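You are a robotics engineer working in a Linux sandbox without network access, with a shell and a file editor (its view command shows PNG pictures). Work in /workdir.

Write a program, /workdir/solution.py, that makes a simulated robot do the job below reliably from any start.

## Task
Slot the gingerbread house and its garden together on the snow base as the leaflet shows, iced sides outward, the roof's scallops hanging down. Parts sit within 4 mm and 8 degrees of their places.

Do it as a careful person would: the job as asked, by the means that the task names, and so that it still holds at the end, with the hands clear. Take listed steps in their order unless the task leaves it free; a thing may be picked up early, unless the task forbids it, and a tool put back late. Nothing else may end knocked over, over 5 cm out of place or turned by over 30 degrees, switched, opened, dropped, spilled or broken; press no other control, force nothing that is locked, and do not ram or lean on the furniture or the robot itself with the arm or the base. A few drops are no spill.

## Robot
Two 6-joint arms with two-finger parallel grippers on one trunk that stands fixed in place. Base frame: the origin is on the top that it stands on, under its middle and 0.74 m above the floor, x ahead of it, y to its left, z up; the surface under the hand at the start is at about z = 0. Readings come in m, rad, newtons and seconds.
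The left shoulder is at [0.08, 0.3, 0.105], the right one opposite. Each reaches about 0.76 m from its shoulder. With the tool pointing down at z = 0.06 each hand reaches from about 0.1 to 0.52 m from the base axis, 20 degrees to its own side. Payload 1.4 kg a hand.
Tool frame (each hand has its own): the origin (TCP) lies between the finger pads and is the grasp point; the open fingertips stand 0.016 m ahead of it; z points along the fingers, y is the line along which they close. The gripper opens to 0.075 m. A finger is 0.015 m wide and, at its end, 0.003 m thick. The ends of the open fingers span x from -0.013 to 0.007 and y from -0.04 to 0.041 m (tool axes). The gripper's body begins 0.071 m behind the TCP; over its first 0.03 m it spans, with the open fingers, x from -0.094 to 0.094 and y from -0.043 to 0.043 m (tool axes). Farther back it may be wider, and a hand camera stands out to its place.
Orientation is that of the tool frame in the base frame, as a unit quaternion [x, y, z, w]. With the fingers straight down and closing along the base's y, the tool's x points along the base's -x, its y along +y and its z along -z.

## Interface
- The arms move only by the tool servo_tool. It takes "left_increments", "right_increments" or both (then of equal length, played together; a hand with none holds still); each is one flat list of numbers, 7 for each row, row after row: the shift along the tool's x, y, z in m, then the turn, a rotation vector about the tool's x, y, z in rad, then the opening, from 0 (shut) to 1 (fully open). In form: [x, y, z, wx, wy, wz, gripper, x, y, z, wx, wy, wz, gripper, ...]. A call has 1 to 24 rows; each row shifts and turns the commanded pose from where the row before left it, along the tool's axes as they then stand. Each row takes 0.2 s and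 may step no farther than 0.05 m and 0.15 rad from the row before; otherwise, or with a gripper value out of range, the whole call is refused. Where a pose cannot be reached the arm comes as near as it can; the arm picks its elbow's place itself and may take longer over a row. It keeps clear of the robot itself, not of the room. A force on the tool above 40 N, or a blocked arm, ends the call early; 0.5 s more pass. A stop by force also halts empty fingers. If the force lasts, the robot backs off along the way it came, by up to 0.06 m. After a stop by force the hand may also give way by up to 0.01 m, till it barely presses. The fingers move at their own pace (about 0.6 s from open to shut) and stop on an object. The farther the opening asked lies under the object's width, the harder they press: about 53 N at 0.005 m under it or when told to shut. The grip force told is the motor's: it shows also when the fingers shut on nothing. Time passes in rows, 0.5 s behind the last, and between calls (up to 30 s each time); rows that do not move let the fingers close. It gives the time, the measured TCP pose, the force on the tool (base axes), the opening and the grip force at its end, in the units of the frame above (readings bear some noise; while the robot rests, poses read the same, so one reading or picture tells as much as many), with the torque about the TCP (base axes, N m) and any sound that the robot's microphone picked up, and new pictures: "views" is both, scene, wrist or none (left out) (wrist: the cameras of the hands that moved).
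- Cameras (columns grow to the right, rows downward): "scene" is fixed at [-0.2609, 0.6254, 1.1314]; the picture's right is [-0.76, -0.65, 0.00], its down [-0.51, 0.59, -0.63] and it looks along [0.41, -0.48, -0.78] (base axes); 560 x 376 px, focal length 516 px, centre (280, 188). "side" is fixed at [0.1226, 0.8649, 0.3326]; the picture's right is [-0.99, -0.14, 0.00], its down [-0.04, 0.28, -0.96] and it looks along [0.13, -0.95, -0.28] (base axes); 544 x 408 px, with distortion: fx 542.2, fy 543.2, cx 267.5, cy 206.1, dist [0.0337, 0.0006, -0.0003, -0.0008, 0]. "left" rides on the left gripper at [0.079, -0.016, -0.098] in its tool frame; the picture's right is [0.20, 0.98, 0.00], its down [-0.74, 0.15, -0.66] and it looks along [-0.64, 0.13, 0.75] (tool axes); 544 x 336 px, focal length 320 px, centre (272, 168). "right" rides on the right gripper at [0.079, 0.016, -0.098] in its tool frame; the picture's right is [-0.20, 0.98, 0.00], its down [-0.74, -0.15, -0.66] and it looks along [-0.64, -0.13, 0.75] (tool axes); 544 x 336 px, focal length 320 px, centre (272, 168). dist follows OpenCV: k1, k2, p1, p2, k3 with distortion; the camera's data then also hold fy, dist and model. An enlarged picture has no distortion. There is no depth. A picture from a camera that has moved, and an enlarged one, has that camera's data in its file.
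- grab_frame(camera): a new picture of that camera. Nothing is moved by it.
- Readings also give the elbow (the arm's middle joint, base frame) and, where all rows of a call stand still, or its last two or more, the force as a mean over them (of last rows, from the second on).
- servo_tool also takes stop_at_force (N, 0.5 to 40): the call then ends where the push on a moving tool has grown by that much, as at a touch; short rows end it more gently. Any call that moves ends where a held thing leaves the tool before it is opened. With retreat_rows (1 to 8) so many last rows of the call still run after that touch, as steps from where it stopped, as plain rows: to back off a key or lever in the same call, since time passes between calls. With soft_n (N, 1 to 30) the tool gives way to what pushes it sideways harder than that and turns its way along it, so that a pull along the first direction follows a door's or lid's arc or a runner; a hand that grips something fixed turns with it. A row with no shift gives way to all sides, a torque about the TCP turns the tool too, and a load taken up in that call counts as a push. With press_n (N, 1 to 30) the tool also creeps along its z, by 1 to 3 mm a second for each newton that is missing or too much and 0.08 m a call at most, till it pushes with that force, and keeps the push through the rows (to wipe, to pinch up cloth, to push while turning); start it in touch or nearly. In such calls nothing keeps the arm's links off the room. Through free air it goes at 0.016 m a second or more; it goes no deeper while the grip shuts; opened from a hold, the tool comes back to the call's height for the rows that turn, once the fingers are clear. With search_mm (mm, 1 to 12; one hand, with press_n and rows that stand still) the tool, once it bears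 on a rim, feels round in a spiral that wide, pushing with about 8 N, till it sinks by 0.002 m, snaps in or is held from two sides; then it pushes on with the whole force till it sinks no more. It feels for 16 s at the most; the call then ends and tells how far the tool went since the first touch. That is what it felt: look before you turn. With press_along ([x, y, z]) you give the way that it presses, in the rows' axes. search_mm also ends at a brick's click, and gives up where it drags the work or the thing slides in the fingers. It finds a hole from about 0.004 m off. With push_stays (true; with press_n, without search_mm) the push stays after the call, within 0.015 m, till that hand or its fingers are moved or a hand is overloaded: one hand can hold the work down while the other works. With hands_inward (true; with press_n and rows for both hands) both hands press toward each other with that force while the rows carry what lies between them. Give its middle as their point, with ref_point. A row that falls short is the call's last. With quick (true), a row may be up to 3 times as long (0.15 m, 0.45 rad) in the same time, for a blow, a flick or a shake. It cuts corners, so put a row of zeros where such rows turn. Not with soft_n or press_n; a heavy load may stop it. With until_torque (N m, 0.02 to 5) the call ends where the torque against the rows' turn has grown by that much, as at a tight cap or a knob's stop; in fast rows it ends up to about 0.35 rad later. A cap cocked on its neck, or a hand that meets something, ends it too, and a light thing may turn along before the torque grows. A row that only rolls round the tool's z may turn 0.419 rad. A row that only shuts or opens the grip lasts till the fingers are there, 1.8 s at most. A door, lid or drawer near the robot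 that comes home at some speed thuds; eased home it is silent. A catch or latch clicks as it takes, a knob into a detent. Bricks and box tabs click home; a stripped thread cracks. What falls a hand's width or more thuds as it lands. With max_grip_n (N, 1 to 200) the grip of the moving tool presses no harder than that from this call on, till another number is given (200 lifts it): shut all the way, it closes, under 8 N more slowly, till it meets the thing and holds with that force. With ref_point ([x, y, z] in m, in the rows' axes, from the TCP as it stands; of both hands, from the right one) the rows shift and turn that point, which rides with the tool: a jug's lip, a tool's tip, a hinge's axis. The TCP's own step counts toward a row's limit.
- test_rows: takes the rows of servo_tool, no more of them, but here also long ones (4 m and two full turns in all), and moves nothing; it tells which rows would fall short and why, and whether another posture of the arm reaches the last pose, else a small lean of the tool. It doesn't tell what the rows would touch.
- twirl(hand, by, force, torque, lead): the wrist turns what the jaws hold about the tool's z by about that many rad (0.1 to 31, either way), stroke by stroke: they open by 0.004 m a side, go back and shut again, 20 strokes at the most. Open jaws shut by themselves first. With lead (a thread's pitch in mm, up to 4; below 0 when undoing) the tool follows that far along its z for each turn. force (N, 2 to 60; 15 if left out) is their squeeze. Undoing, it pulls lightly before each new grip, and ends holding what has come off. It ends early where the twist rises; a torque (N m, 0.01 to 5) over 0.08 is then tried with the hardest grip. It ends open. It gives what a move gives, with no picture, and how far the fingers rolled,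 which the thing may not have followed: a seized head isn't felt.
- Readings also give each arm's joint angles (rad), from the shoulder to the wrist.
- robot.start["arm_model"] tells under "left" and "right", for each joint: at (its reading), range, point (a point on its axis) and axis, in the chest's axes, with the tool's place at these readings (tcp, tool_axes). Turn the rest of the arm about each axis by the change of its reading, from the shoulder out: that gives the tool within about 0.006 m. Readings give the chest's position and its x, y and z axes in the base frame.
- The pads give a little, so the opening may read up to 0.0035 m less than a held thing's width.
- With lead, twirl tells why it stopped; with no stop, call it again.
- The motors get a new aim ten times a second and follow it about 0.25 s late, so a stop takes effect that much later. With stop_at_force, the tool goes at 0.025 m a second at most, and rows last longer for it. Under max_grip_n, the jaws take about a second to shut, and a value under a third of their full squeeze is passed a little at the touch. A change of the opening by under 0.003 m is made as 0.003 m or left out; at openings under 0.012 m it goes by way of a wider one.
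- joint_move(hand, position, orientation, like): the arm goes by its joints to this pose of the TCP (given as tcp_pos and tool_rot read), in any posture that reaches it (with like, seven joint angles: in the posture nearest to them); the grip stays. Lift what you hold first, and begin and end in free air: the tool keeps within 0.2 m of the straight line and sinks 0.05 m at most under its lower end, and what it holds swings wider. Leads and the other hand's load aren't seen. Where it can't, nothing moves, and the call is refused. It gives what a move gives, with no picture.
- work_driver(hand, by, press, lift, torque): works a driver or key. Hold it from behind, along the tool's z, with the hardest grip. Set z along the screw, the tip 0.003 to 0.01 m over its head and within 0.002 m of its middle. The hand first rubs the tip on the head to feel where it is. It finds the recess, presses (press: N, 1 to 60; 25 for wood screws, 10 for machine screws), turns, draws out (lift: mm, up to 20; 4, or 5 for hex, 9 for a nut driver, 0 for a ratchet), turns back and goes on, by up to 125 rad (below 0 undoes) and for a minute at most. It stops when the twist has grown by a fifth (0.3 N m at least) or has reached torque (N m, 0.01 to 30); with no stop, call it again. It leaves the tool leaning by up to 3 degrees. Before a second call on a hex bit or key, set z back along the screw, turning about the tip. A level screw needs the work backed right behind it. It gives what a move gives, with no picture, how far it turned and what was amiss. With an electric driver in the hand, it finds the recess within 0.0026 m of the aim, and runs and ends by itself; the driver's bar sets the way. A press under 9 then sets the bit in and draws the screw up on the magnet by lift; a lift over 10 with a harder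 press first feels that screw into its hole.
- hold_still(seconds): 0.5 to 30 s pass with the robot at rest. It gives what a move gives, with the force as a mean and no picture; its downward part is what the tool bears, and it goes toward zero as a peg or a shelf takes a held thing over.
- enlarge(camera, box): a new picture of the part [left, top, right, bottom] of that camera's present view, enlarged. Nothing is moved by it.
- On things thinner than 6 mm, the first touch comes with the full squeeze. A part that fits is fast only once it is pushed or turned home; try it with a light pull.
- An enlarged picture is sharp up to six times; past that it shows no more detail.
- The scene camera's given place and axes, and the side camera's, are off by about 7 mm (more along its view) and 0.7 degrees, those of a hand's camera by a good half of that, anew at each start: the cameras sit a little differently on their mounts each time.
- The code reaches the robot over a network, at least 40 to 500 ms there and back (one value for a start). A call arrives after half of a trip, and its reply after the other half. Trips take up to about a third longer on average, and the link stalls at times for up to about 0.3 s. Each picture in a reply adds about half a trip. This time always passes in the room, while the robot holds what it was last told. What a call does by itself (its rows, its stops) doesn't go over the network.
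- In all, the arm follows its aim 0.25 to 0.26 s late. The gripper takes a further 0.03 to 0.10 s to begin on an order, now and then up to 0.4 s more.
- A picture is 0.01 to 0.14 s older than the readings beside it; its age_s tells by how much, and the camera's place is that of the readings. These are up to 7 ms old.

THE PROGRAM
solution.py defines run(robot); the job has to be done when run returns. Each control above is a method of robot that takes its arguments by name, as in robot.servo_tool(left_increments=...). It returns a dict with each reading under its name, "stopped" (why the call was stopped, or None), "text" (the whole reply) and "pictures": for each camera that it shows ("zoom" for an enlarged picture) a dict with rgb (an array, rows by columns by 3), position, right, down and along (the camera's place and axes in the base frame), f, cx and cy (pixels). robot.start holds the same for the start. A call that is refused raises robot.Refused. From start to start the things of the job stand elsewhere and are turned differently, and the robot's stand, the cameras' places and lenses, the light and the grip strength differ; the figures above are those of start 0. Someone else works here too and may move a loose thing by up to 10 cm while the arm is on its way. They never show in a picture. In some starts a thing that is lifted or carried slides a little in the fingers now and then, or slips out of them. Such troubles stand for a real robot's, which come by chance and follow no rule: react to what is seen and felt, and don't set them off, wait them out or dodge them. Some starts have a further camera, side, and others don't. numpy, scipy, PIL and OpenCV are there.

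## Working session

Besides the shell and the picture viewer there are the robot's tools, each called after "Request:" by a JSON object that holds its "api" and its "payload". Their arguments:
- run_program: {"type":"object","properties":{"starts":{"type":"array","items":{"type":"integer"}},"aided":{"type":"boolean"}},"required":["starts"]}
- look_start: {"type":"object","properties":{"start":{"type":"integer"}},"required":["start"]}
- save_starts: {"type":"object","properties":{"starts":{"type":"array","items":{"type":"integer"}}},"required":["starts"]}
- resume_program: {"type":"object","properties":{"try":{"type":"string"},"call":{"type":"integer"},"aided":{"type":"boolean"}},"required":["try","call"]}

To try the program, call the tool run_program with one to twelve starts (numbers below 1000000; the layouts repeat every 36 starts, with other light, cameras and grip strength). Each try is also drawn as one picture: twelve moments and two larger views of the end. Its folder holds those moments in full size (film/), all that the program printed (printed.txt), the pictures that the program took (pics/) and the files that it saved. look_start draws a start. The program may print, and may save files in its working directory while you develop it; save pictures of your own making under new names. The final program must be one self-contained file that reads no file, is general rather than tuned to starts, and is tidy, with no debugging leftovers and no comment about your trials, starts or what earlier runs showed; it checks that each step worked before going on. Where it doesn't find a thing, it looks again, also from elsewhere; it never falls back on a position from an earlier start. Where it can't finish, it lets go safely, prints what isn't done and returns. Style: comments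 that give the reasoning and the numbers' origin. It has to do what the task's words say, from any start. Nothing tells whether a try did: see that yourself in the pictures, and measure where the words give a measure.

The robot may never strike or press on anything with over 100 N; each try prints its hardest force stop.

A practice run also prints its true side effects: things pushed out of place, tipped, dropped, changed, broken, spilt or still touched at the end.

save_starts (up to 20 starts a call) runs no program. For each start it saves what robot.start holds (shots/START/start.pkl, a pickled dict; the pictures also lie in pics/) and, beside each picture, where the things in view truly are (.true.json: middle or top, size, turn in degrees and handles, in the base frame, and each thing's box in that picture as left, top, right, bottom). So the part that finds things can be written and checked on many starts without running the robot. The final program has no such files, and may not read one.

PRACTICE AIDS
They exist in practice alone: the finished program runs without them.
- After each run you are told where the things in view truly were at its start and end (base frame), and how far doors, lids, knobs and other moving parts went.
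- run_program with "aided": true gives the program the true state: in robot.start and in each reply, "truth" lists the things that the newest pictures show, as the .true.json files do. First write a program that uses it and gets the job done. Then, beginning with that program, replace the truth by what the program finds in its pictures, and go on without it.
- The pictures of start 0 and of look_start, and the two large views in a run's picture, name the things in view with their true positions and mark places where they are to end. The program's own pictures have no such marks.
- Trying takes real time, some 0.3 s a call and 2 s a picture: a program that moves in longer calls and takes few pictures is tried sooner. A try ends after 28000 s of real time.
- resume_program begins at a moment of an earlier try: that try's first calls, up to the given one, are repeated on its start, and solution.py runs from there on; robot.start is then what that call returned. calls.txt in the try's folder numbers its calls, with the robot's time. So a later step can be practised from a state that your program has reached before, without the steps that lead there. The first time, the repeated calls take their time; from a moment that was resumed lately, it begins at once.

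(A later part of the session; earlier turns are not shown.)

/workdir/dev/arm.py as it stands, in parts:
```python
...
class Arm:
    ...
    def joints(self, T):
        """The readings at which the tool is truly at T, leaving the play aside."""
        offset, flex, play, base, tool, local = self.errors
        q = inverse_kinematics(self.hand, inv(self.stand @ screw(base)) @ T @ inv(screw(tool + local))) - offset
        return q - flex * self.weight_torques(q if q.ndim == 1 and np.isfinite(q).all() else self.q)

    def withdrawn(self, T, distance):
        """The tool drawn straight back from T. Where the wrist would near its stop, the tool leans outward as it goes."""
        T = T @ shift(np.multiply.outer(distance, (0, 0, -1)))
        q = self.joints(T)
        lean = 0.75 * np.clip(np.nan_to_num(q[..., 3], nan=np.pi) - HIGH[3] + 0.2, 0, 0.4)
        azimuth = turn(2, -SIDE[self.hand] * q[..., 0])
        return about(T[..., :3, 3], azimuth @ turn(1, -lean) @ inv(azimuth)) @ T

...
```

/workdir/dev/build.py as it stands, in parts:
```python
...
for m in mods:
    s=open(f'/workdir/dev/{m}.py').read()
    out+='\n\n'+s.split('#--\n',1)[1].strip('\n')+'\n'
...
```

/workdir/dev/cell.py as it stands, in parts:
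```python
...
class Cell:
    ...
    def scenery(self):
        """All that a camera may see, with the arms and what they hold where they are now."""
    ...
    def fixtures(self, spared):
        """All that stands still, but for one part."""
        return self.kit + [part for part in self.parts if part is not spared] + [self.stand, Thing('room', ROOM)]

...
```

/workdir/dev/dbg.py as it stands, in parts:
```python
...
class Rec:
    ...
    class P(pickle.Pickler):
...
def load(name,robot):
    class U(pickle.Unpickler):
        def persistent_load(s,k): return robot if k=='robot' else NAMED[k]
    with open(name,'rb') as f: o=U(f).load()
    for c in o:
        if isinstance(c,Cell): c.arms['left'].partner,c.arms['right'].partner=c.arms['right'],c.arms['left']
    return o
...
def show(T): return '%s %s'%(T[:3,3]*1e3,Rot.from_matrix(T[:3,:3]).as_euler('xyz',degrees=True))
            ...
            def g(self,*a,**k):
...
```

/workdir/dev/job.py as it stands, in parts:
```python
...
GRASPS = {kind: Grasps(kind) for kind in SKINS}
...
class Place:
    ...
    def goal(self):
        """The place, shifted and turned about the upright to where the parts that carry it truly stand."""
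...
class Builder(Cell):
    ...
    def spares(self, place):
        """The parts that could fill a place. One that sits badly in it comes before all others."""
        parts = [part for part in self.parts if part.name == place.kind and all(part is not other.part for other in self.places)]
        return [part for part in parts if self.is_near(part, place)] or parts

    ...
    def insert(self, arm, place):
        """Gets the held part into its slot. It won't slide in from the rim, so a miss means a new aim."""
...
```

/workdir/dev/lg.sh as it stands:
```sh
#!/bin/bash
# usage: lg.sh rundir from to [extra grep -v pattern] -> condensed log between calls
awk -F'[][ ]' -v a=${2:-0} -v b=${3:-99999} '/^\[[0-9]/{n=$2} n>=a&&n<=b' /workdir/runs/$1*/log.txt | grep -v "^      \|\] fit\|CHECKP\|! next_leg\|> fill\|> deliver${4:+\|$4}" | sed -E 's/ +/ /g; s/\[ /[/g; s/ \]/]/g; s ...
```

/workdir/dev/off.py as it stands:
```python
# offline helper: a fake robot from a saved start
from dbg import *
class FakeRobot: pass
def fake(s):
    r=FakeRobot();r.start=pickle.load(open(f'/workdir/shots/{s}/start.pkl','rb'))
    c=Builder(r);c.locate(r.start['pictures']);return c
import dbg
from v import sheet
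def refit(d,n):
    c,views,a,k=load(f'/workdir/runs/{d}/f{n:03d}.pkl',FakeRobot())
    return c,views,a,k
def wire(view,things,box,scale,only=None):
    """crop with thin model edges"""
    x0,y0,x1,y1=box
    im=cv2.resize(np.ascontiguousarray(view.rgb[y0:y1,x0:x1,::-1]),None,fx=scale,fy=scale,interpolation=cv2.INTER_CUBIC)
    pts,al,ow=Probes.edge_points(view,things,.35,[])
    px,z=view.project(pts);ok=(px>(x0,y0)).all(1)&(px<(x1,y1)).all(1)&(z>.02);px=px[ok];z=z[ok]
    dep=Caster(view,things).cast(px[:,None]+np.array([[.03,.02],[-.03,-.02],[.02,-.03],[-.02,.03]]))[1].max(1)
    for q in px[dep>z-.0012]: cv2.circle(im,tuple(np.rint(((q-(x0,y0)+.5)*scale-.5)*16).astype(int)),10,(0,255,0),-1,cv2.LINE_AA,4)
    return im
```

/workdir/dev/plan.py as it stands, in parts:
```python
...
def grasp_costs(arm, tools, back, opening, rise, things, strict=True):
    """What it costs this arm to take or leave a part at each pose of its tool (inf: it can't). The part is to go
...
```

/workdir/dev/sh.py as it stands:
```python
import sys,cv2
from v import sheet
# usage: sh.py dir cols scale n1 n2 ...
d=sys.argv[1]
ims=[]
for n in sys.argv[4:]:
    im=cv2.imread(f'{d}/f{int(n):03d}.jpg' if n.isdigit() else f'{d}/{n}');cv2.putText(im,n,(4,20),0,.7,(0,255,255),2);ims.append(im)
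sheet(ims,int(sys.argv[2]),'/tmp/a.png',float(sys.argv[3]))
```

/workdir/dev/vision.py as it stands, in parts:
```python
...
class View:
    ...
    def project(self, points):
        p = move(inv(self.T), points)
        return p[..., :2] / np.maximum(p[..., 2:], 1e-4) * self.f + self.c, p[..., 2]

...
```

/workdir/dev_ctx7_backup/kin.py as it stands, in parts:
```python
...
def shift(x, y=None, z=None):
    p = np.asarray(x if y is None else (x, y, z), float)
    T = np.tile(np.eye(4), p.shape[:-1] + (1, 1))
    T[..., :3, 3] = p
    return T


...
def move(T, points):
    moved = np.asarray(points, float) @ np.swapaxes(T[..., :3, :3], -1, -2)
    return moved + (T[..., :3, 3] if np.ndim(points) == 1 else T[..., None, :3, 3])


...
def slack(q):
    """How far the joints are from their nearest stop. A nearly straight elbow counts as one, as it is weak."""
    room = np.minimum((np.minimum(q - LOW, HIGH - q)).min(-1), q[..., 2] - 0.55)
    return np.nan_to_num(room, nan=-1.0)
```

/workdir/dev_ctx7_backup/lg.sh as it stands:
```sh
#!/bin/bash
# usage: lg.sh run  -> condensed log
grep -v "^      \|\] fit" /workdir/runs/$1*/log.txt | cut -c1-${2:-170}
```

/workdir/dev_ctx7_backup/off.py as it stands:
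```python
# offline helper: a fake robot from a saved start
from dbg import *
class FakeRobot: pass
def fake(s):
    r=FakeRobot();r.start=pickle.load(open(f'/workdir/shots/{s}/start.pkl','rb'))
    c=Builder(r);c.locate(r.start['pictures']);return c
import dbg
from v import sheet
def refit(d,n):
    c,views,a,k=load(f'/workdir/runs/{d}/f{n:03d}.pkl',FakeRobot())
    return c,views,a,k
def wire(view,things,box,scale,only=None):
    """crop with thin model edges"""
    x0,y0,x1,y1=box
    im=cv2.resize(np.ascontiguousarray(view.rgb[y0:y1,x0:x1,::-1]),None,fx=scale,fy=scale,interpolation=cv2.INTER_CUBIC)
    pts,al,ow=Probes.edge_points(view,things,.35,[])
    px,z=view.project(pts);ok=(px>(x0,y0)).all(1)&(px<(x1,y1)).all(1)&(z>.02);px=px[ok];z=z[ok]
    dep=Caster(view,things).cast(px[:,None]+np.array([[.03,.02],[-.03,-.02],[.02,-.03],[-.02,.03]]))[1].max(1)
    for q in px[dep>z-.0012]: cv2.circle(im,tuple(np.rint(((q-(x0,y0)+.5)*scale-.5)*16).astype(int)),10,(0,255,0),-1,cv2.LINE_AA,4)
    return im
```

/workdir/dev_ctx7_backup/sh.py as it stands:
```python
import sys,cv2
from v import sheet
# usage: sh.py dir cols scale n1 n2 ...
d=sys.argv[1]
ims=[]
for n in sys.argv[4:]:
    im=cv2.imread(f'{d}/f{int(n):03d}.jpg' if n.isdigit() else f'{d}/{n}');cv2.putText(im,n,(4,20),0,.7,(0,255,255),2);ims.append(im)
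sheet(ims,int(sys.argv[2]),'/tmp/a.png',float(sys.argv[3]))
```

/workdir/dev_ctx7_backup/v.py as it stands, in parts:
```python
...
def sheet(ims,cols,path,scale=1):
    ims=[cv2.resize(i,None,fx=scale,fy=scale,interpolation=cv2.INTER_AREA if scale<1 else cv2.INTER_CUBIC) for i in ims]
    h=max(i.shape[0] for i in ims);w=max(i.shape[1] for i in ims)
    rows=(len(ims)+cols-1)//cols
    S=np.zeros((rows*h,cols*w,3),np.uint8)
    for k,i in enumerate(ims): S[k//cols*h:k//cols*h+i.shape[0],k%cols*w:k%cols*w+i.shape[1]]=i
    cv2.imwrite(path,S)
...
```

```bash
cd /workdir; grep -A1 "\] fit \(14[89]\|15[0-2]\|159\|16[0-3]\) " runs/050_start16/log.txt | grep -v "^--" | sed -E 's/ +/ /g; s/\[ /[/g; s/ \]/]/g' | cut -c1-170; cd dev; python3 sh.py ../runs/050_start16 3 0.8 148 149 150 159 160 161
```

```text
[784 1391] fit 148 0.2s x2W share 0.49 | left f320 0.65 d[0.2 0.2 -0.2 -6.3 2.2 1.4]
 gumdrop 0.49 at [424.5 24.4 140.2] [-0.1 -0.1 -1.1] sd [3.5 0.8 1.5 31.8 37.5 263.1]
[789 1395] fit 149 0.1s x2W share 0.45 | left f320 0.62 d[0. 0. -0.4 -2.5 -1. 1.4]
 gumdrop 0.45 at [424.3 24.1 140.1] [-0.1 -0.1 -1.4] sd [4.3 2. 1.6 30.9 35. 120.]
[797 1408] fit 150 0.2s x2W share 0.52 | left f320 0.42 d[1.3 0.8 0.7 -2.7 1.4 1.6]
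 gumdrop 0.52 at [435.2 25.4 154.4] [0.7 -2. -1.8] sd [1.7 0.5 0.7 15.3 49.8 16.] seat d[-7.8 0.5 7.3 -0.9 -40.9 -0.2]
[799 1410] fit 151 0.1s x2W share 0.51 | left f320 0.34 d[0.3 0.4 -0. -1.9 1.4 0.]
 gumdrop 0.51 at [424.5 25.3 158.3] [0.5 0. -0.4] sd [1.6 0.5 0.8 15.1 46.6 15.7] seat d[-0. 0.1 0.3 -0.2 -5.2 -0.1]
[810 1424] fit 152 1.2s x2 share 0.26 | left f320 0.71 d[1.3 0.8 0.1 -1.9 -1.5 2.6] | right f673 0.63 d[-2.1 0.4 -0.4 0.1 -2.9 -1.3] | right f320 0.64 d[-2.1 0.4 -0.4 0.1
 gumdrop 0.26 at [422.6 26.8 152.1] [0.6 0.3 -0.3] sd [0.7 0.3 0.3 4.1 17.1 4.1]
[839 1467] fit 159 0.2s x2 share 0.55 | right f320 0.55 d[-0.5 -0.4 0.3 0.2 1.4 -0.7]
 gumdrop 0.55 at [490.1 -402.1 -0.6] [-0. 0.1 133.4] sd [0.9 0.6 0.5 9.9 9.9 83.8]
[844 1470] fit 160 0.1s x1 share 0.62 | right f320 0.43 d[0.1 0.4 0.1 -0.1 0.1 0.8]
 gumdrop 0.62 at [489.7 -401.6 -0.8] [-0. 0.1 137.3] sd [1. 0.9 0.4 9.8 9.8 69.]
[854 1479] fit 161 0.2s x2W share 0.71 | right f320 0.55 d[0. -0.1 1. -0. -1.8 -1.5]
 gumdrop 0.71 at [493.7 -412.2 11.9] [-1.7 -1.7 137.] sd [1.1 0.9 0.5 34.6 55.6 16.1] seat d[-8.7 -1.1 8.5 0.8 38.2 0.9]
[857 1486] fit 162 0.1s x2W share 0.52 | right f320 0.36 d[0.5 1.4 0.6 0.1 1.4 -0.4]
 gumdrop 0.52 at [363.1 26.3 162.2] [0.1 0. 0.5] sd [1.7 0.6 0.9 22.2 54.3 15.7] seat d[0.4 -0. -0.1 0.2 -8.7 -0.]
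[868 1499] fit 163 1.3s x2 share 0.26 | right f320 0.57 d[-0.3 1.5 1.4 1. -2.5 -0.5] | left f738 0.65 d[-1. -0.4 0.3 -2.8 3.4 -2.] | left f320 0.73 d[-1. -0.4 0.3 -2.8 3.
 gumdrop 0.26 at [365.7 26.6 150.5] [-0.3 0.3 0.3] sd [0.5 0.3 0.2 5.8 16.3 4.2]
```

View /tmp/a.png

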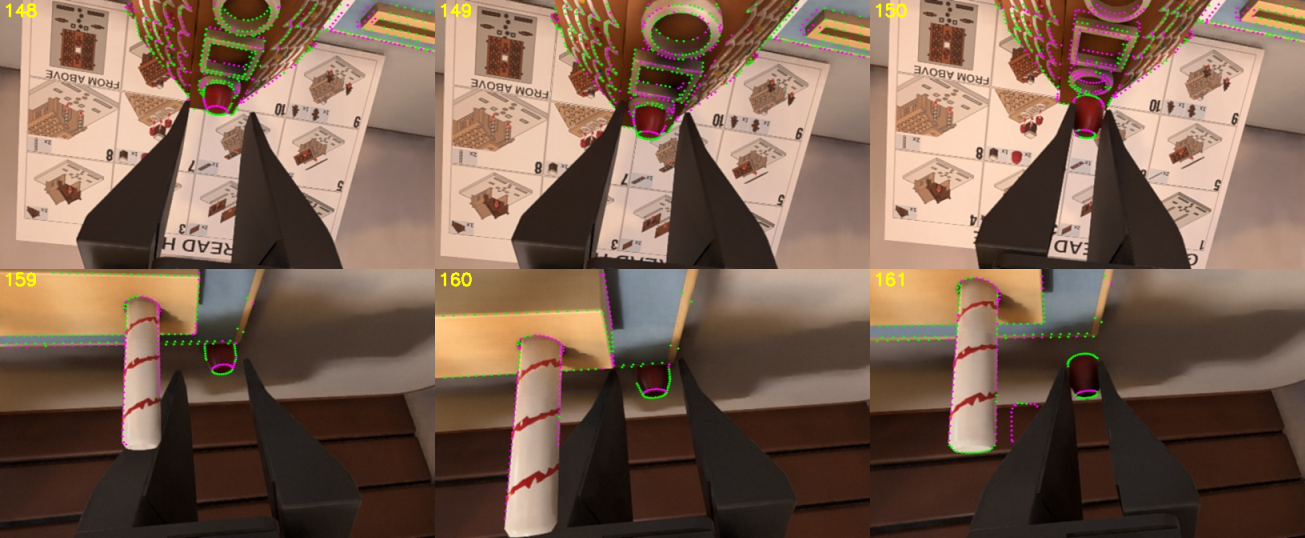

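```bash
cd /workdir/dev; cat > /tmp/t4.py <<'EOF'
import sys; sys.path.insert(0,'/workdir/dev')
from off import *
d=sys.argv[1];ims=[]
for spec in sys.argv[3:]:
    n,v=map(int,spec.split(':'))
    c,views,a,k=refit(d,n);things=c.scenery();view=views[v];part=a[0].thing
    px=view.project(move(part.T,part.shape.corners))[0];m=(px.min(0)+px.max(0))/2;r=max(np.ptp(px,axis=0).max()*float(sys.argv[2]),20)
    box=[int(x) for x in (*np.maximum(m-r,0),*np.minimum(m+r,view.size))]
    im=wire(view,things,box,330/(2*r));im=np.pad(im,((0,340-im.shape[0]),(0,340-im.shape[1]),(0,0)));cv2.putText(im,spec,(4,20),0,.7,(0,255,255),2);ims.append(im)
sheet(ims,4,'/tmp/a.png',1)
EOF
python3 /tmp/t4.py 050_start16 1.0 108:0 108:1 110:1 152:0 152:1 163:0 163:1 166:1
```

```text
(no output)
```

View /tmp/a.png

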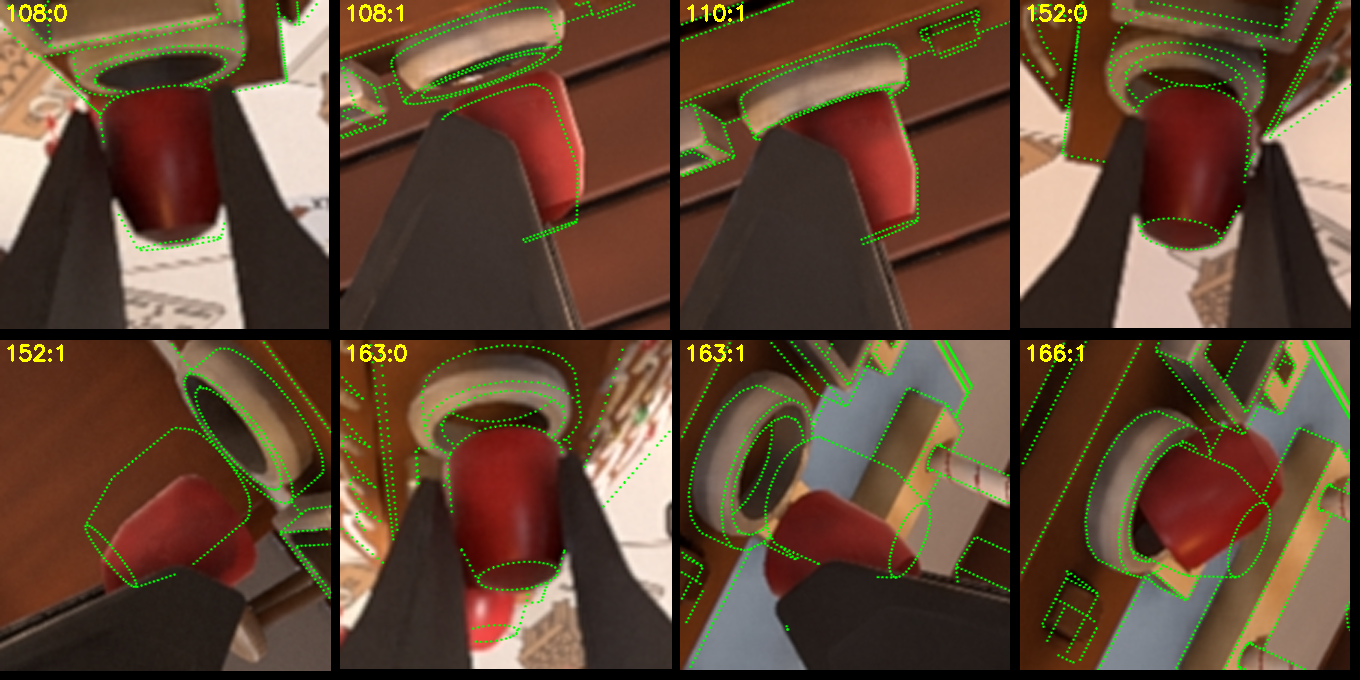

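```bash
cd /workdir; grep -h "REPLY\|SEATJUMP" runs/050_start0/log.txt runs/050_start2/log.txt runs/050_start16/log.txt | sed -E 's/ +/ /g; s/\[ /[/g; s/; the commanded.*one//' | cut -c1-120; echo; dev/lg.sh 050_start2 330 470 "> dip\|> pinch" | grep -A14 "===== ridge" | head -24
```

```text
[1419 3302] SEATJUMP 200 [-0.1 0.1 -2.8 -0.1 3. -2.5] share 0.41
[1489 3474] SEATJUMP 206 [0.1 0. -2.6 -0.3 1.8 -1.8] share 0.41
[2438 5963] SEATJUMP 305 [1.2 -0.1 2.6 1.7 -13.7 0.7] share 0.81
[2509 6089] SEATJUMP 316 [-2.4 0.1 -1.4 0.2 -7. 1.1] share 0.84
[2683 6510] REPLY stopped in row 17 (right hand): the held thing left the tool []
[2956 7014] SEATJUMP 391 [4.4 1.5 -6.3 -26. 56.6 2.7] share 0.75
[2965 7070] SEATJUMP 392 [-5.1 -1. 7. -21.3 -52.3 1.4] share 0.60
[3015 7156] SEATJUMP 402 [2.8 1.1 -5.6 -20.9 -11.6 -4.3] share 0.76
[3098 7319] SEATJUMP 424 [-0.7 0.4 5.3 6. 27.8 -0.9] share 0.53
[3147 7419] SEATJUMP 430 [-2.5 0.7 4.3 24.4 73.6 -3.5] share 0.50
[3161 7448] SEATJUMP 431 [0.1 0.1 2.9 -0.5 -27.8 2.5] share 0.66
[3183 7476] SEATJUMP 435 [2.4 1.1 -4.9 -11.4 40.7 0.1] share 0.74
[3185 7481] SEATJUMP 436 [-1.1 -0.5 -0.3 5.5 -62. -4.4] share 0.69
[3194 7499] SEATJUMP 437 [-1.9 -0.9 4.5 -2.2 22.3 9.6] share 0.73
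[179 396] SEATJUMP 43 [5.1 -0.5 -1.2 -2.5 35.1 -3.2] share 0.64
[545 1045] SEATJUMP 107 [-3.5 -0. 0.8 0.1 6.9 0.1] share 0.57
[797 1408] SEATJUMP 150 [-7.8 0.5 7.3 -0.9 -40.9 -0.2] share 0.52
[854 1479] SEATJUMP 161 [-8.7 -1.1 8.5 0.8 38.2 0.9] share 0.71
[1283 2391] SEATJUMP 262 [3.6 -1.1 -5.9 8.2 34.7 -1.1] share 0.75
[1286 2394] SEATJUMP 264 [6.4 -1.9 -6.9 13. 64. -11.6] share 0.63
[1555 3181] SEATJUMP 289 [-4.1 1.3 3.9 -12.2 -35.4 5.4] share 0.64
[1612 3261] SEATJUMP 312 [3.7 1.5 -6.9 -13.4 46. 2. ] share 0.77
[1615 3270] SEATJUMP 313 [-3. -0.8 1.1 13. -85.9 -12.3] share 0.74
[1633 3308] SEATJUMP 316 [-1.5 -0.4 3.1 0.1 22.3 -2.2] share 0.56
[1670 3365] SEATJUMP 321 [3.9 1.4 -5.2 -15.2 43.2 -0.5] share 0.74
[1682 3386] SEATJUMP 324 [-3.8 -1.8 4.5 9.9 -47.7 7.2] share 0.59

395 ===== ridge
395 > next_leg (0) ridge left [300. 392. 19.] [0. 0. 0.] -> rest [300. 392. 19.] [0. 0. 0.] grasp [-0. 0. 12.] [180. 0. 180.] w36
400 > approach (5) left tcp [300.5 392.7 60.8] [-179.8 0.1 179.8] open 49.8 F0.0 
407 > take (7) left tcp [300.2 392. 53.9] [180. 0.4 179.7] open 35.8 F4.5 
408 > look (1) left tcp [300.1 392. 54.] [180. 0.4 179.7] open 35.8 F4.5 
410 > look (1) l tips [0.3 0.3 13.3 0.3 0.4 12.6] rot [-0. 0.3 0.] F4.7 f[-0.4 -0.6 1.4] 
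413 > bring (5) l tips [0.4 0.4 12.3 0.4 0.5 11.6] rot [0. 0.4 0.1] F4.0 f[0.2 -1.1 0.2] 
418 > look (3) l tips [0.4 -0. 7.8 0.4 0.2 8.] rot [0. -0.1 0.1] F4.4 f[1.3 1.6 0.1] 
425 > look (3) l tips [3.1 -0.1 6.8 3.1 0.1 8.1] rot [0. -0.7 0.1] F4.5 f[-0.6 -0.1 0.1] 
429 > look (3) l tips [0.3 0.5 -0.2 0.3 0.3 -0.1] rot [0.1 -0.1 -0.1] F4.7 f[-2.1 0. 5.9] 
429 > insert (16) l tips [0.3 0.5 -0.2 0.3 0.3 -0.1] rot [0.1 -0.1 -0.1] F4.7 f[-2.1 0. 5.9] True
431 > next_leg (0) ridge left [300. 392. 19.] [0. 0. 0.] -> rest [300. 392. 19.] [0. 0. 0.] grasp [-0. 0. 12.] [180. 0. 180.] w36
436 > approach (5) left tcp [301.5 392.3 59.6] [180. 0.1 -179.9] open 49.8 F0.0 
443 > take (7) left tcp [300.1 392.6 54.2] [180. 0.1 179.4] open 35.8 F4.7 
444 > look (1) left tcp [300.1 392.6 54.1] [180. 0. 179.4] open 35.8 F4.7 
```

```bash
cd /workdir; dev/lg.sh 050_start0 2609 2645 "> dip" | cut -c1-130;  dev/lg.sh 050_start0 2676 2694 | cut -c1-130; python3 - <<'EOF'
import pickle
L=pickle.load(open('/workdir/runs/050_start0/calls.pkl','rb'))
for n,name,k,r in L:
    if n in (2683,): print(n,name,r['text'][:900])
EOF
grep -o "^\[26[0-9][0-9] [0-9]*\] fit [0-9]* .\{22\}" runs/050_start0/log.txt | tail -22 | tr '\n' ';'
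```

```text
2609 > look (3) l tips [-2.7 1. -0.7 -2.7 1.2 -0.4] rot [1.4 0.2 -0.1] F6.0 f[-2.9 3. 1.8] 
2609 > insert (35) l tips [-2.7 1. -0.7 -2.7 1.2 -0.4] rot [1.4 0.2 -0.1] F6.0 f[-2.9 3. 1.8] True
2622 polish 333 roof 0.89 x1 [385.2 -37.6 82.4] [-0. 44.4 90.2]
2622 > confirm (8) right roof 
2622 > inspect (11) left tcp [298.1 300.8 190.6] [176.8 28.9 176.6] open 75.1 F0.0 
2622 > next_leg (0) right roof left [385.2 -37.6 82.4] [-0. 44.4 90.2] -> right roof [395. -39.6 82.2] [-0. 45. 90.] grasp [0. 1.8
2630 > approach (8) left tcp [370.1 28.6 142.4] [-135.5 9.5 -170.] open 20.5 F0.1 
2639 > pinch (1) left tcp [375.9 -15.5 143.4] [-128.4 9.9 -172.] open 7.0 F4.3 4.30
2640 > take (10) left tcp [374.4 -15.8 156.8] [-128.7 9.2 -172.3] open 6.5 F0.2 
2641 ! look Lost ['roof']
2641 ! deliver Lost ['roof']
2676 > pinch (1) right tcp [384.2 -346.5 59.4] [-179.9 -15.1 59.9] open 10.1 F0.0 0.00
2678 > pinch (1) right tcp [384.3 -346.4 59.5] [-179.9 -15.2 59.9] open 10.1 F0.5 0.50
2680 > pinch (1) right tcp [384.3 -346.4 59.5] [-179.9 -15.2 59.9] open 9.4 F7.7 7.70
2681 > take (14) right tcp [384.2 -346.4 80.6] [-179.5 -15.1 59.7] open 9.4 F7.7 
2682 > look (1) right tcp [383.8 -346.2 80.4] [-179.4 -15.1 59.7] open 9.4 F7.7 
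2683 REPLY stopped in row 17 (right hand): the held thing left the tool; the commanded pose is now the measured one []
2683 ! bring Stopped ['stopped in row 17 (right hand): the held thing left the tool; the commanded pose is now the measured one']
2684 > look (1) r tips [84.3 -294.4 44. 84.3 -294.4 44.] rot [-22.6 1.8 161.2] F7.1 f[0.1 0.5 0.3] 
2687 > look (1) r tips [-1.2 1.7 20.5 -1.2 1.7 20.5] rot [-0.1 0.3 -0.] F6.7 f[1.5 -0.6 -0.2] 
2690 > bring (6) r tips [-0.6 1.3 20.5 -0.6 1.3 20.5] rot [-0.1 0.1 -0.5] F6.4 f[2.7 -0.7 0.3] 
2683 servo_tool t: 4099.6
left_tcp_pos: [0.3266, 0.2972, 0.3744]
left_tool_rot: [0.01, 0.865, 0.0, 0.502]
left_wrist_force: [-0.3, 0.4, 0.1]
left_wrist_torque: [0.04, 0.0, -0.01]
left_opening: 0.0751
left_finger_force: 0.0
left_joint angles: [0.012, -0.428, 0.0, 1.405, 1.115, 1.571, -0.012]
left_elbow: [-0.0301, 0.301, 0.345]
right_tcp_pos: [0.3751, -0.2415, 0.1091]
right_tool_rot: [0.399, 0.912, 0.079, 0.059]
right_wrist_force: [0.1, 0.5, 0.3]
right_wrist_torque: [-0.01, 0.0, 0.02]
right_opening: 0.0094
right_finger_force: 7.1
right_joint angles: [0.031, 0.122, 0.0, 1.768, 1.077, 1.48, 0.864]
right_elbow: [0.1121, -0.2981, 0.367]
right joints allow a turn about the tool's z of: [1.047, -3.142]
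chest position: [0.0, 0.0001, 0.1049]
chest axes: [[1.0, 0.0, 0.0], [0.0, 1.0, 0.0], [0.0, 0.0, 1.0]]
stopped in row 17 (right hand): the held thing left the tool; the commanded pose is now the measured one
[2609 6291] fit 329 0.6s x1 share 0.78 | l;[2614 6302] fit 330 0.8s x1 share 0.77 | l;[2619 6310] fit 331 0.1s x1 share 0.00 | r;[2622 6314] fit 332 0.1s x1 share 0.00 | r;[2627 6324] fit 334 0.3s x2 share 0.46 | l;[2632 6330] fit 335 0.4s x2 share 0.09 | l;[2641 6344] fit 336 0.2s x2 share 0.03 | l;[2648 6357] fit 337 0.1s x1 share 0.00 | r;[2651 6360] fit 338 0.1s x1 share 0.00 | r;[2654 6363] fit 339 0.1s x1 share 0.00 | r;[2657 6367] fit 340 0.0s x1 share 0.00 | r;[2660 6373] fit 341 0.0s x1 share 0.00 | r;[2664 6484] fit 343 0.1s x2W share 0.46 | ;[2669 6488] fit 344 0.2s x2 share 0.47 | r;[2682 6506] fit 345 0.1s x2W share 0.24 | ;[2684 6511] fit 346 0.1s x2W share 0.52 | ;[2687 6517] fit 347 0.1s x2W share 0.29 | ;[2697 6534] fit 348 0.7s x2 share 0.30 | r;
```

```bash
cd /workdir/dev; python3 sh.py ../runs/050_start0 3 0.8 345 346 347 334 335 336; cp /tmp/a.png /tmp/b.png; cd ..; dev/lg.sh 050_start0 2430 2478 | cut -c1-130
```

```text
2430 > bring (5) l tips [-5.6 -1.5 6.4 -5.6 -0.1 9.2] rot [1.2 1.5 -0.8] F6.0 f[-2.9 1.4 -0.5] 
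2438 SEATJUMP 305 [1.2 -0.1 2.6 1.7 -13.7 0.7] share 0.81
2438 > look (3) l tips [-2.8 0. 1.1 -2.8 -0.4 1.8] rot [0.4 0.4 0.2] F5.0 f[-1.3 1.6 0.5] 
2451 > look (3) l tips [-2.8 -0.4 1. -2.8 -0.1 0.7] rot [0.6 -0.2 -0.1] F5.2 f[-2.1 1.4 0.] 
2462 > dip (1) l tips [-2.2 -0.6 -0.1 -2.2 -0.1 -0.5] rot [0.7 -0.2 -0.3] F5.9 f[-4.7 2.7 2.8] 
2465 > look (3) l tips [-2.5 -0.5 0.2 -2.5 0.3 0.4] rot [0.7 0.1 -0.4] F5.9 f[-4.7 2.7 2.8] 
2465 > insert (35) l tips [-2.5 -0.5 0.2 -2.5 0.3 0.4] rot [0.7 0.1 -0.4] F5.9 f[-4.7 2.7 2.8] True
2478 polish 311 roof 0.96 x1 [388.6 -38.5 82.8] [-0.2 44.7 89.6]
2478 > confirm (8) right roof 
2478 > inspect (11) left tcp [297.1 302.5 191.7] [176.7 29.1 176.8] open 74.7 F0.1 
2478 > next_leg (0) right roof left [388.6 -38.5 82.8] [-0.2 44.7 89.6] -> right roof [395. -39.6 82.2] [-0. 45. 90.] grasp [0. 1.
```

View /tmp/b.png

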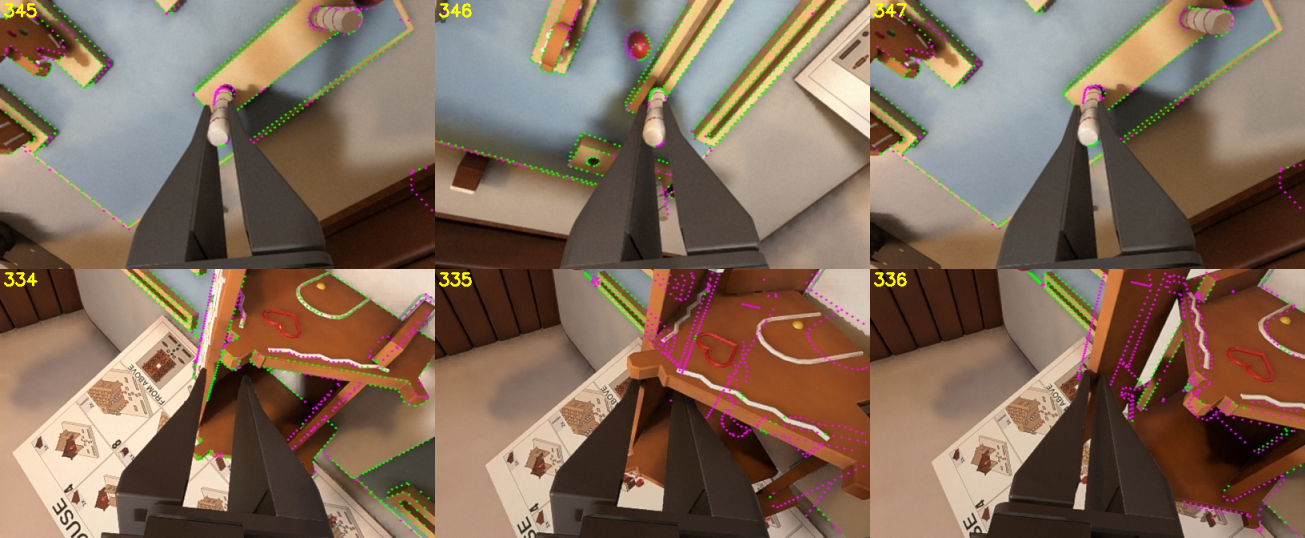

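```bash
cd /workdir; python3 - <<'EOF'
import pickle,numpy as np
np.set_printoptions(precision=1,suppress=True,linewidth=200)
L=pickle.load(open('/workdir/runs/050_start0/calls.pkl','rb'))
for n,name,k,r in L:
    if (2626<=n<=2640 or 2463<=n<=2468) and name=='servo_tool' and 'left_increments' in k: print(n,len(k['left_increments'])//7,np.array(r['left_tcp_pos'])*1e3,r['left_wrist_force'],r['left_wrist_torque'],np.array(r['left_joint angles'])[[0,1,3,4,5,6]].round(2).tolist())
EOF
grep -A2 "\] fit 33[45] \|\] fit 30[5678] " runs/050_start0/log.txt | grep -v "^--\|> " | sed -E 's/ +/ /g; s/\[ /[/g; s/ \]/]/g' | cut -c1-210; cd dev; python3 sh.py ../runs/050_start0 1 0.8 307 308
```

```text
2466 3 [384.1   1.7 125.6] [0.3, 0.0, -0.5] [-0.01, -0.02, 0.04] [0.48, 0.25, 1.79, 0.46, 1.02, 0.76]
2467 10 [375.3  29.3 146.4] [-0.7, -1.1, -2.5] [0.03, -0.05, 0.06] [0.43, 0.18, 1.77, 0.6, 0.99, 0.7]
2626 20 [363.6  29.4 147.4] [-3.4, 2.4, -1.3] [0.05, 0.04, 0.04] [0.45, 0.11, 1.85, 0.55, 1.02, 0.75]
2628 1 [365.7  29.3 148.5] [3.9, -1.5, 0.8] [0.09, 0.03, 0.02] [0.44, 0.11, 1.86, 0.53, 1.01, 0.75]
2629 1 [365.2  29.3 148.3] [3.6, -0.7, 1.4] [0.12, 0.03, 0.01] [0.44, 0.11, 1.86, 0.53, 1.01, 0.75]
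2630 1 [365.8  30.2 148.7] [2.2, -2.6, 1.0] [0.06, 0.03, 0.01] [0.44, 0.11, 1.86, 0.53, 1.01, 0.75]
2631 11 [366.1 -11.5 146.8] [-4.4, 5.1, 8.2] [-0.07, 0.08, -0.07] [0.51, 0.17, 1.86, 0.36, 0.97, 0.83]
2633 1 [369.4 -11.5 146.6] [-4.1, 1.8, 8.2] [-0.06, 0.07, -0.02] [0.51, 0.18, 1.86, 0.35, 0.97, 0.83]
2634 1 [369.5 -11.4 146.5] [-3.5, 1.5, 8.2] [-0.12, 0.1, 0.01] [0.51, 0.18, 1.86, 0.35, 0.97, 0.83]
2635 1 [369.7 -11.1 146.2] [-4.4, 1.8, 8.5] [-0.08, 0.07, 0.03] [0.51, 0.18, 1.86, 0.35, 0.97, 0.83]
2636 1 [370.1 -11.  145.8] [-5.6, 2.2, 6.3] [-0.14, 0.04, 0.04] [0.51, 0.18, 1.86, 0.35, 0.96, 0.83]
2637 1 [370.4 -10.8 145.9] [-3.0, 1.2, 9.1] [-0.11, 0.09, 0.0] [0.51, 0.18, 1.86, 0.35, 0.96, 0.83]
2638 1 [370.7 -10.5 145.8] [-4.1, 0.3, 8.4] [-0.13, 0.05, -0.02] [0.5, 0.18, 1.86, 0.35, 0.96, 0.83]
2639 2 [371.2 -12.6 150.5] [-3.3, 1.7, 10.9] [-0.11, 0.11, 0.0] [0.5, 0.18, 1.86, 0.34, 0.94, 0.83]
2640 5 [368.5 -14.4 163.8] [-0.8, 0.5, -2.3] [-0.06, -0.06, -0.03] [0.51, 0.18, 1.8, 0.41, 0.94, 0.83]
[2438 5963] fit 305 0.5s x1 share 0.81 | left f320 0.71 d[-0.2 0.2 -0. 1. -2.1 1.1] | right f413 0.73 d[-1.2 -0.2 -0.7 -1.5 0.4 1.2] | right f320 0.76 d[-1.2 -0.2 -0.7 -1.5 0.4 1.2]
 roof 0.81 at [391. -40.7 84.] [0.4 44.6 90.1] sd [0.2 0.2 0.1 1.7 3. 2.1]
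 window 0.64 at [445.6 23.9 27.7] [-0.2 -0.7 -180.] sd [0.4 0.2 0.2 2.6 4.2 4.]
[2451 5997] fit 306 0.5s x1 share 0.82 | left f320 0.73 d[-0.2 0.5 -0.3 0.6 -0.7 -0.3] | right f405 0.74 d[-0.2 -0.2 0.2 -0.5 -0.5 -0.1] | right f320 0.76 d[-0.2 -0.2 0.2 -0.5 -0.5 -0.1]
 roof 0.82 at [391.2 -40.3 83.5] [-0.2 44.4 89.3] sd [0.2 0.1 0.1 1.5 3. 2.]
 window 0.63 at [445.8 23.9 27.6] [-0.1 -0.1 180.] sd [0.4 0.2 0.2 2.5 4.2 3.9]
[2465 6034] fit 307 0.6s x1 share 0.81 | left f320 0.69 d[0. -0.2 -0.6 3.6 -2. 1.7] | right f405 0.68 d[-0. 0.3 0.1 -0.3 1. 0.3] | right f320 0.75 d[-0. 0.3 0.1 -0.3 1. 0.3]
 roof 0.81 at [391.5 -40.4 83.7] [-0.1 44.5 88.9] sd [0.3 0.2 0.1 1.6 3. 2.3]
 window 0.59 at [445.9 23.8 27.8] [-0.2 -0.5 179.6] sd [0.4 0.2 0.2 3.3 4.5 4.3]
[2470 6042] fit 308 0.7s x1 share 0.82 | left f320 0.69 d[1.1 -0. 1. -1.6 5. -0.1] | right f414 0.79 d[-0.4 -0.6 0.8 0.3 -0.2 -1.3] | right f320 0.81 d[-0.4 -0.6 0.8 0.3 -0.2 -1.3]
 roof 0.82 at [388.9 -38.7 83.3] [0. 45.4 89.8] sd [0.3 0.1 0.1 1.6 4.2 2.2]
 window 0.74 at [446. 25.6 27.4] [0. 0. 179.7] sd [0.3 0.2 0.2 2.4 3.4 4.1]
[2627 6324] fit 334 0.3s x2 share 0.46 | left f320 0.64 d[-1.3 0.2 -0.2 -2.4 2.6 -1.2]
 roof 0.46 at [385.3 -38. 82.7] [-0.1 45. 90.] sd [0.4 3. 0.6 12.1 6.2 3.9]
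[2632 6330] fit 335 0.4s x2 share 0.09 | left f320 0.23 d[-0.4 -0.5 -0.2 2.7 -4.1 0.3]
 roof 0.03 at [385.3 -38. 82.7] [-0.1 45. 90.] sd [0.9 2. 1. 22. 9.6 20.3]
```

View /tmp/a.png

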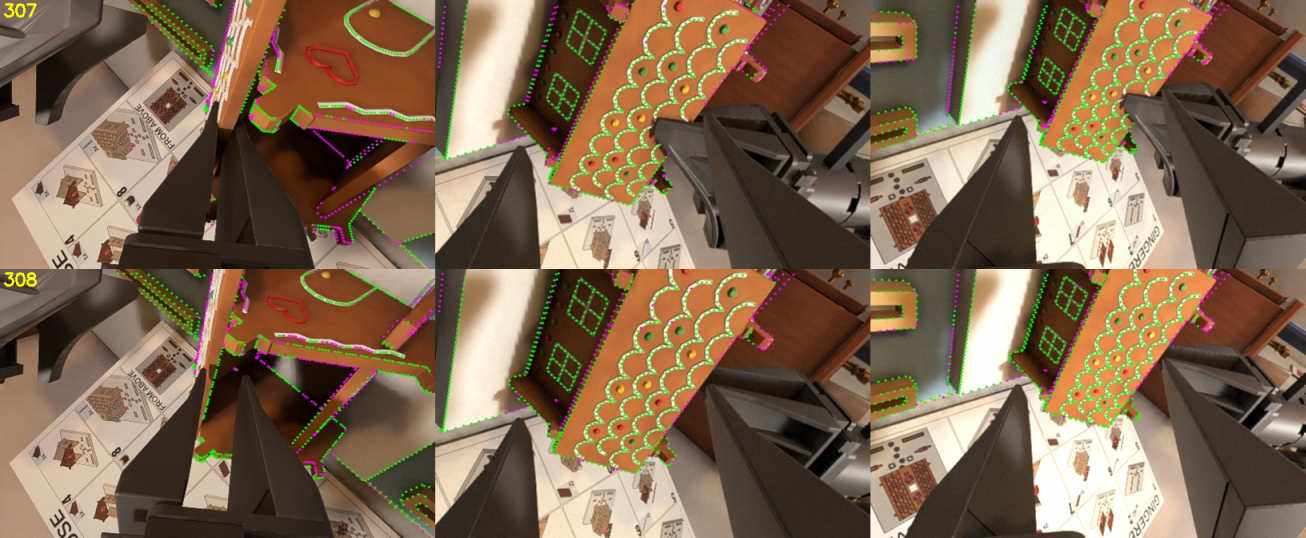

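```bash
cd /workdir; for r in 050_start0 050_start16 050_start2; do grep -B3 "> likeness" runs/$r/log.txt | grep "\] fit" | sed -E 's/ +/ /g' | cut -c1-64| head -8; echo; done; python3 - <<'EOF'
import cv2,sys
sys.path.insert(0,'/workdir/dev')
from v import sheet
import re
ims=[]
for r,calls in (('050_start0',[450]),('050_start16',[1153,1198,1272])):
    for l in open(f'/workdir/runs/{r}/log.txt'):
        m=re.match(r'\[(\d+) \d+\] fit (\d+)',l)
        if m and int(m[1]) in calls: ims.append(cv2.imread(f'/workdir/runs/{r}/f{int(m[2]):03d}.jpg'))
sheet(ims,2,'/tmp/a.png',1)
EOF
```

```text
[450 906] fit 91 0.4s x2W share 0.36 | right f320 0.83 d[-1.1 -0

[740 1337] fit 142 0.4s x2 share 0.42 | left f320 0.63 d[-0.5 1.
[829 1450] fit 156 0.1s x1 share 0.00 | left f320 0.63 d[ 0.5 1.
[832 1455] fit 157 0.1s x1 share 0.00 | left f320 0.51 d[ 0.6 0.
[897 1538] fit 167 0.1s x1 share 0.00 | right f320 0.51 d[-0.2 -
[901 1544] fit 168 0.1s x1 share 0.00 | right f320 0.56 d[ 0.4 0
[905 1550] fit 170 0.2s x2 share 0.03 | right f320 0.00 d[-0.2 0
[1153 2150] fit 230 0.4s x2 share 0.40 | left f320 0.78 d[-0.6 -
[1198 2251] fit 243 0.4s x2 share 0.45 | right f320 0.81 d[ 1. -
```

View /tmp/a.png

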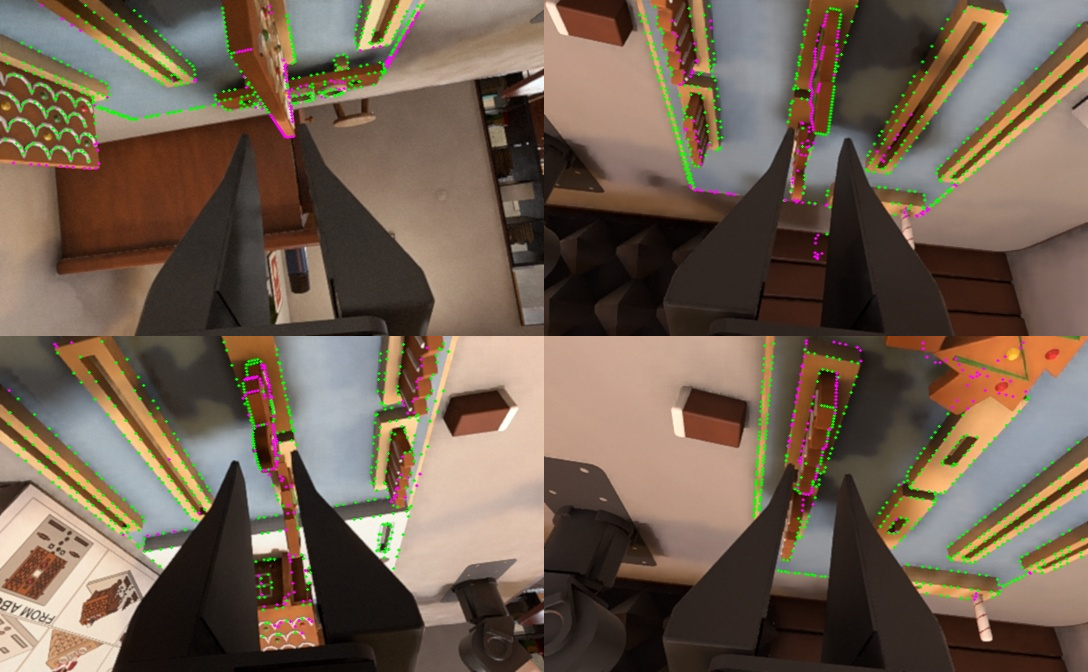

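```bash
cd /workdir/dev; cat > /tmp/t5.py <<'EOF'
import sys,warnings; sys.path.insert(0,'/workdir/dev'); warnings.simplefilter('ignore')
from off import *
n,(c,)=load('/workdir/runs/050_start2/c_06.pkl',FakeRobot())
place=c.places[6];part=c.spares(place)[0];g=GRASPS['ridge'];things=c.fixtures(part)
print(show(part.T),g.poses.shape,show(c.stand.T))
for arm in c.arms.values():
    print(arm.hand,arm.errors[0]*1e3)
    R={}
    for name,T,rise in (('origin',part.T,.023),('goal',place.goal(),place.rise)):
        tools=T@g.poses
        q=arm.joints(np.stack([tools, arm.withdrawn(tools, g.back), shift(0, 0, rise) @ tools], -3))
        room=slack(q).min(-1);cost=grasp_costs(arm,tools,g.back,g.opening,rise,things);R[name]=room.max(0),cost.min(0),q,room
        print('  ',name,'reach',(room>0.05).sum(),'free',np.isfinite(cost).sum())
    both=np.minimum(R['origin'][0],R['goal'][0])
    for k in np.argsort(-both)[:200:25]: print('     ',show(g.poses[0,k]),'room %.2f %.2f cost %.1f %.1f'%(R['origin'][0][k],R['goal'][0][k],R['origin'][1][k],R['goal'][1][k]))
    ok=np.isfinite(R['goal'][1]);print('   goal grasps',{tuple(np.round(Rot.from_matrix(P[:3,:3]).as_euler('xyz',degrees=True)).astype(int).tolist()) for P in g.poses[0,ok]})
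    ok=np.isfinite(R['origin'][1]);print('   origin grasps',{tuple(np.round(Rot.from_matrix(P[:3,:3]).as_euler('xyz',degrees=True)).astype(int).tolist()) for P in g.poses[0,ok]})
EOF
python3 /tmp/t5.py | sed -E 's/ +/ /g' | cut -c1-330
```

```text
[300. 392. 19.] [0. 0. 0.] (2, 1104, 4, 4) [ 51.3 100.4 -0. ] [-0. -0. 0.3]
left [ 4.7 2.4 -3.1 -39.9 -7.1 11.2]
 origin reach 360 free 106
 goal reach 300 free 138
 [ 77.6 -12.8 4. ] [-90. 0. 75.] room 0.30 0.29 cost inf inf
 [14.3 0. 9.7] [180. 45. 180.] room 0.21 0.39 cost inf inf
 [35.7 0. 9.7] [180. 45. 0.] room 0.17 0.36 cost inf inf
 [-34. 0. 10.9] [180. 30. 180.] room 0.34 0.09 cost inf inf
 [ 74.8 -17.8 4. ] [-90. 0. 45.] room 0.05 0.19 cost inf inf
 [-78. 0. 4.] [90. 0. 90.] room 0.21 0.02 cost inf inf
 [-71.3 0. 10.5] [180. -60. 0.] room 0.00 0.18 cost inf 1.5
 [67.7 0. 6.1] [180. -75. 180.] room -0.01 -0.01 cost inf inf
 goal grasps {(180, 75, 180), (90, 0, 60), (180, -30, 0), (180, -30, 180), (90, 0, -120), (180, -45, 0), (180, 45, 180), (180, 45, 0), (-180, 75, 0), (180, -45, 180), (90, 0, 75), (90, 0, -105), (180, 60, 0), (180, 30, 0), (180, -60, 180), (180, 60, 180), (180, -60, 0), (180, 30, 180)}
 origin grasps {(180, -15, 0), (180, -15, 180), (180, -30, 180), (180, 0, 0), (180, 0, 180), (180, -30, 0), (180, 15, 180), (180, 30, 180), (180, 15, 0), (180, 30, 0)}
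right [ 3.8 4.7 -9.9 53.1 47.1 -29. ]
 origin reach 106 free 0
 goal reach 266 free 158
 [ 64.2 -20.6 4. ] [ 90. 0. 165.] room 0.17 0.20 cost inf inf
 [69.8 10.6 4. ] [ 90. 0. -15.] room -0.00 0.08 cost inf inf
 [-67. 11. 4.] [90. 0. 0.] room 0.29 -0.05 cost inf inf
 [69.8 10.6 4. ] [-90. 0. 165.] room 0.04 -0.18 cost inf inf
 [-64.2 -0.6 4. ] [-90. 0. 15.] room 0.02 -0.42 cost inf inf
 [72.5 -9.5 4. ] [ 90. 0. -150.] room 0.17 -0.82 cost inf inf
 [42.6 0. 0.6] [ 0. -75. 0.] room -1.00 -1.00 cost inf inf
 [35.7 0. 9.7] [180. -45. 180.] room -1.00 0.00 cost inf inf
 goal grasps {(-90, 0, -75), (-90, 0, 105), (180, 75, 180), (180, -30, 0), (180, -30, 180), (180, -45, 0), (180, 45, 180), (180, 45, 0), (-180, 75, 0), (180, -45, 180), (180, 60, 0), (180, 15, 0), (180, 30, 0), (180, -60, 180), (180, 60, 180), (180, 15, 180), (180, -60, 0), (180, 30, 180)}
 origin grasps set()
```

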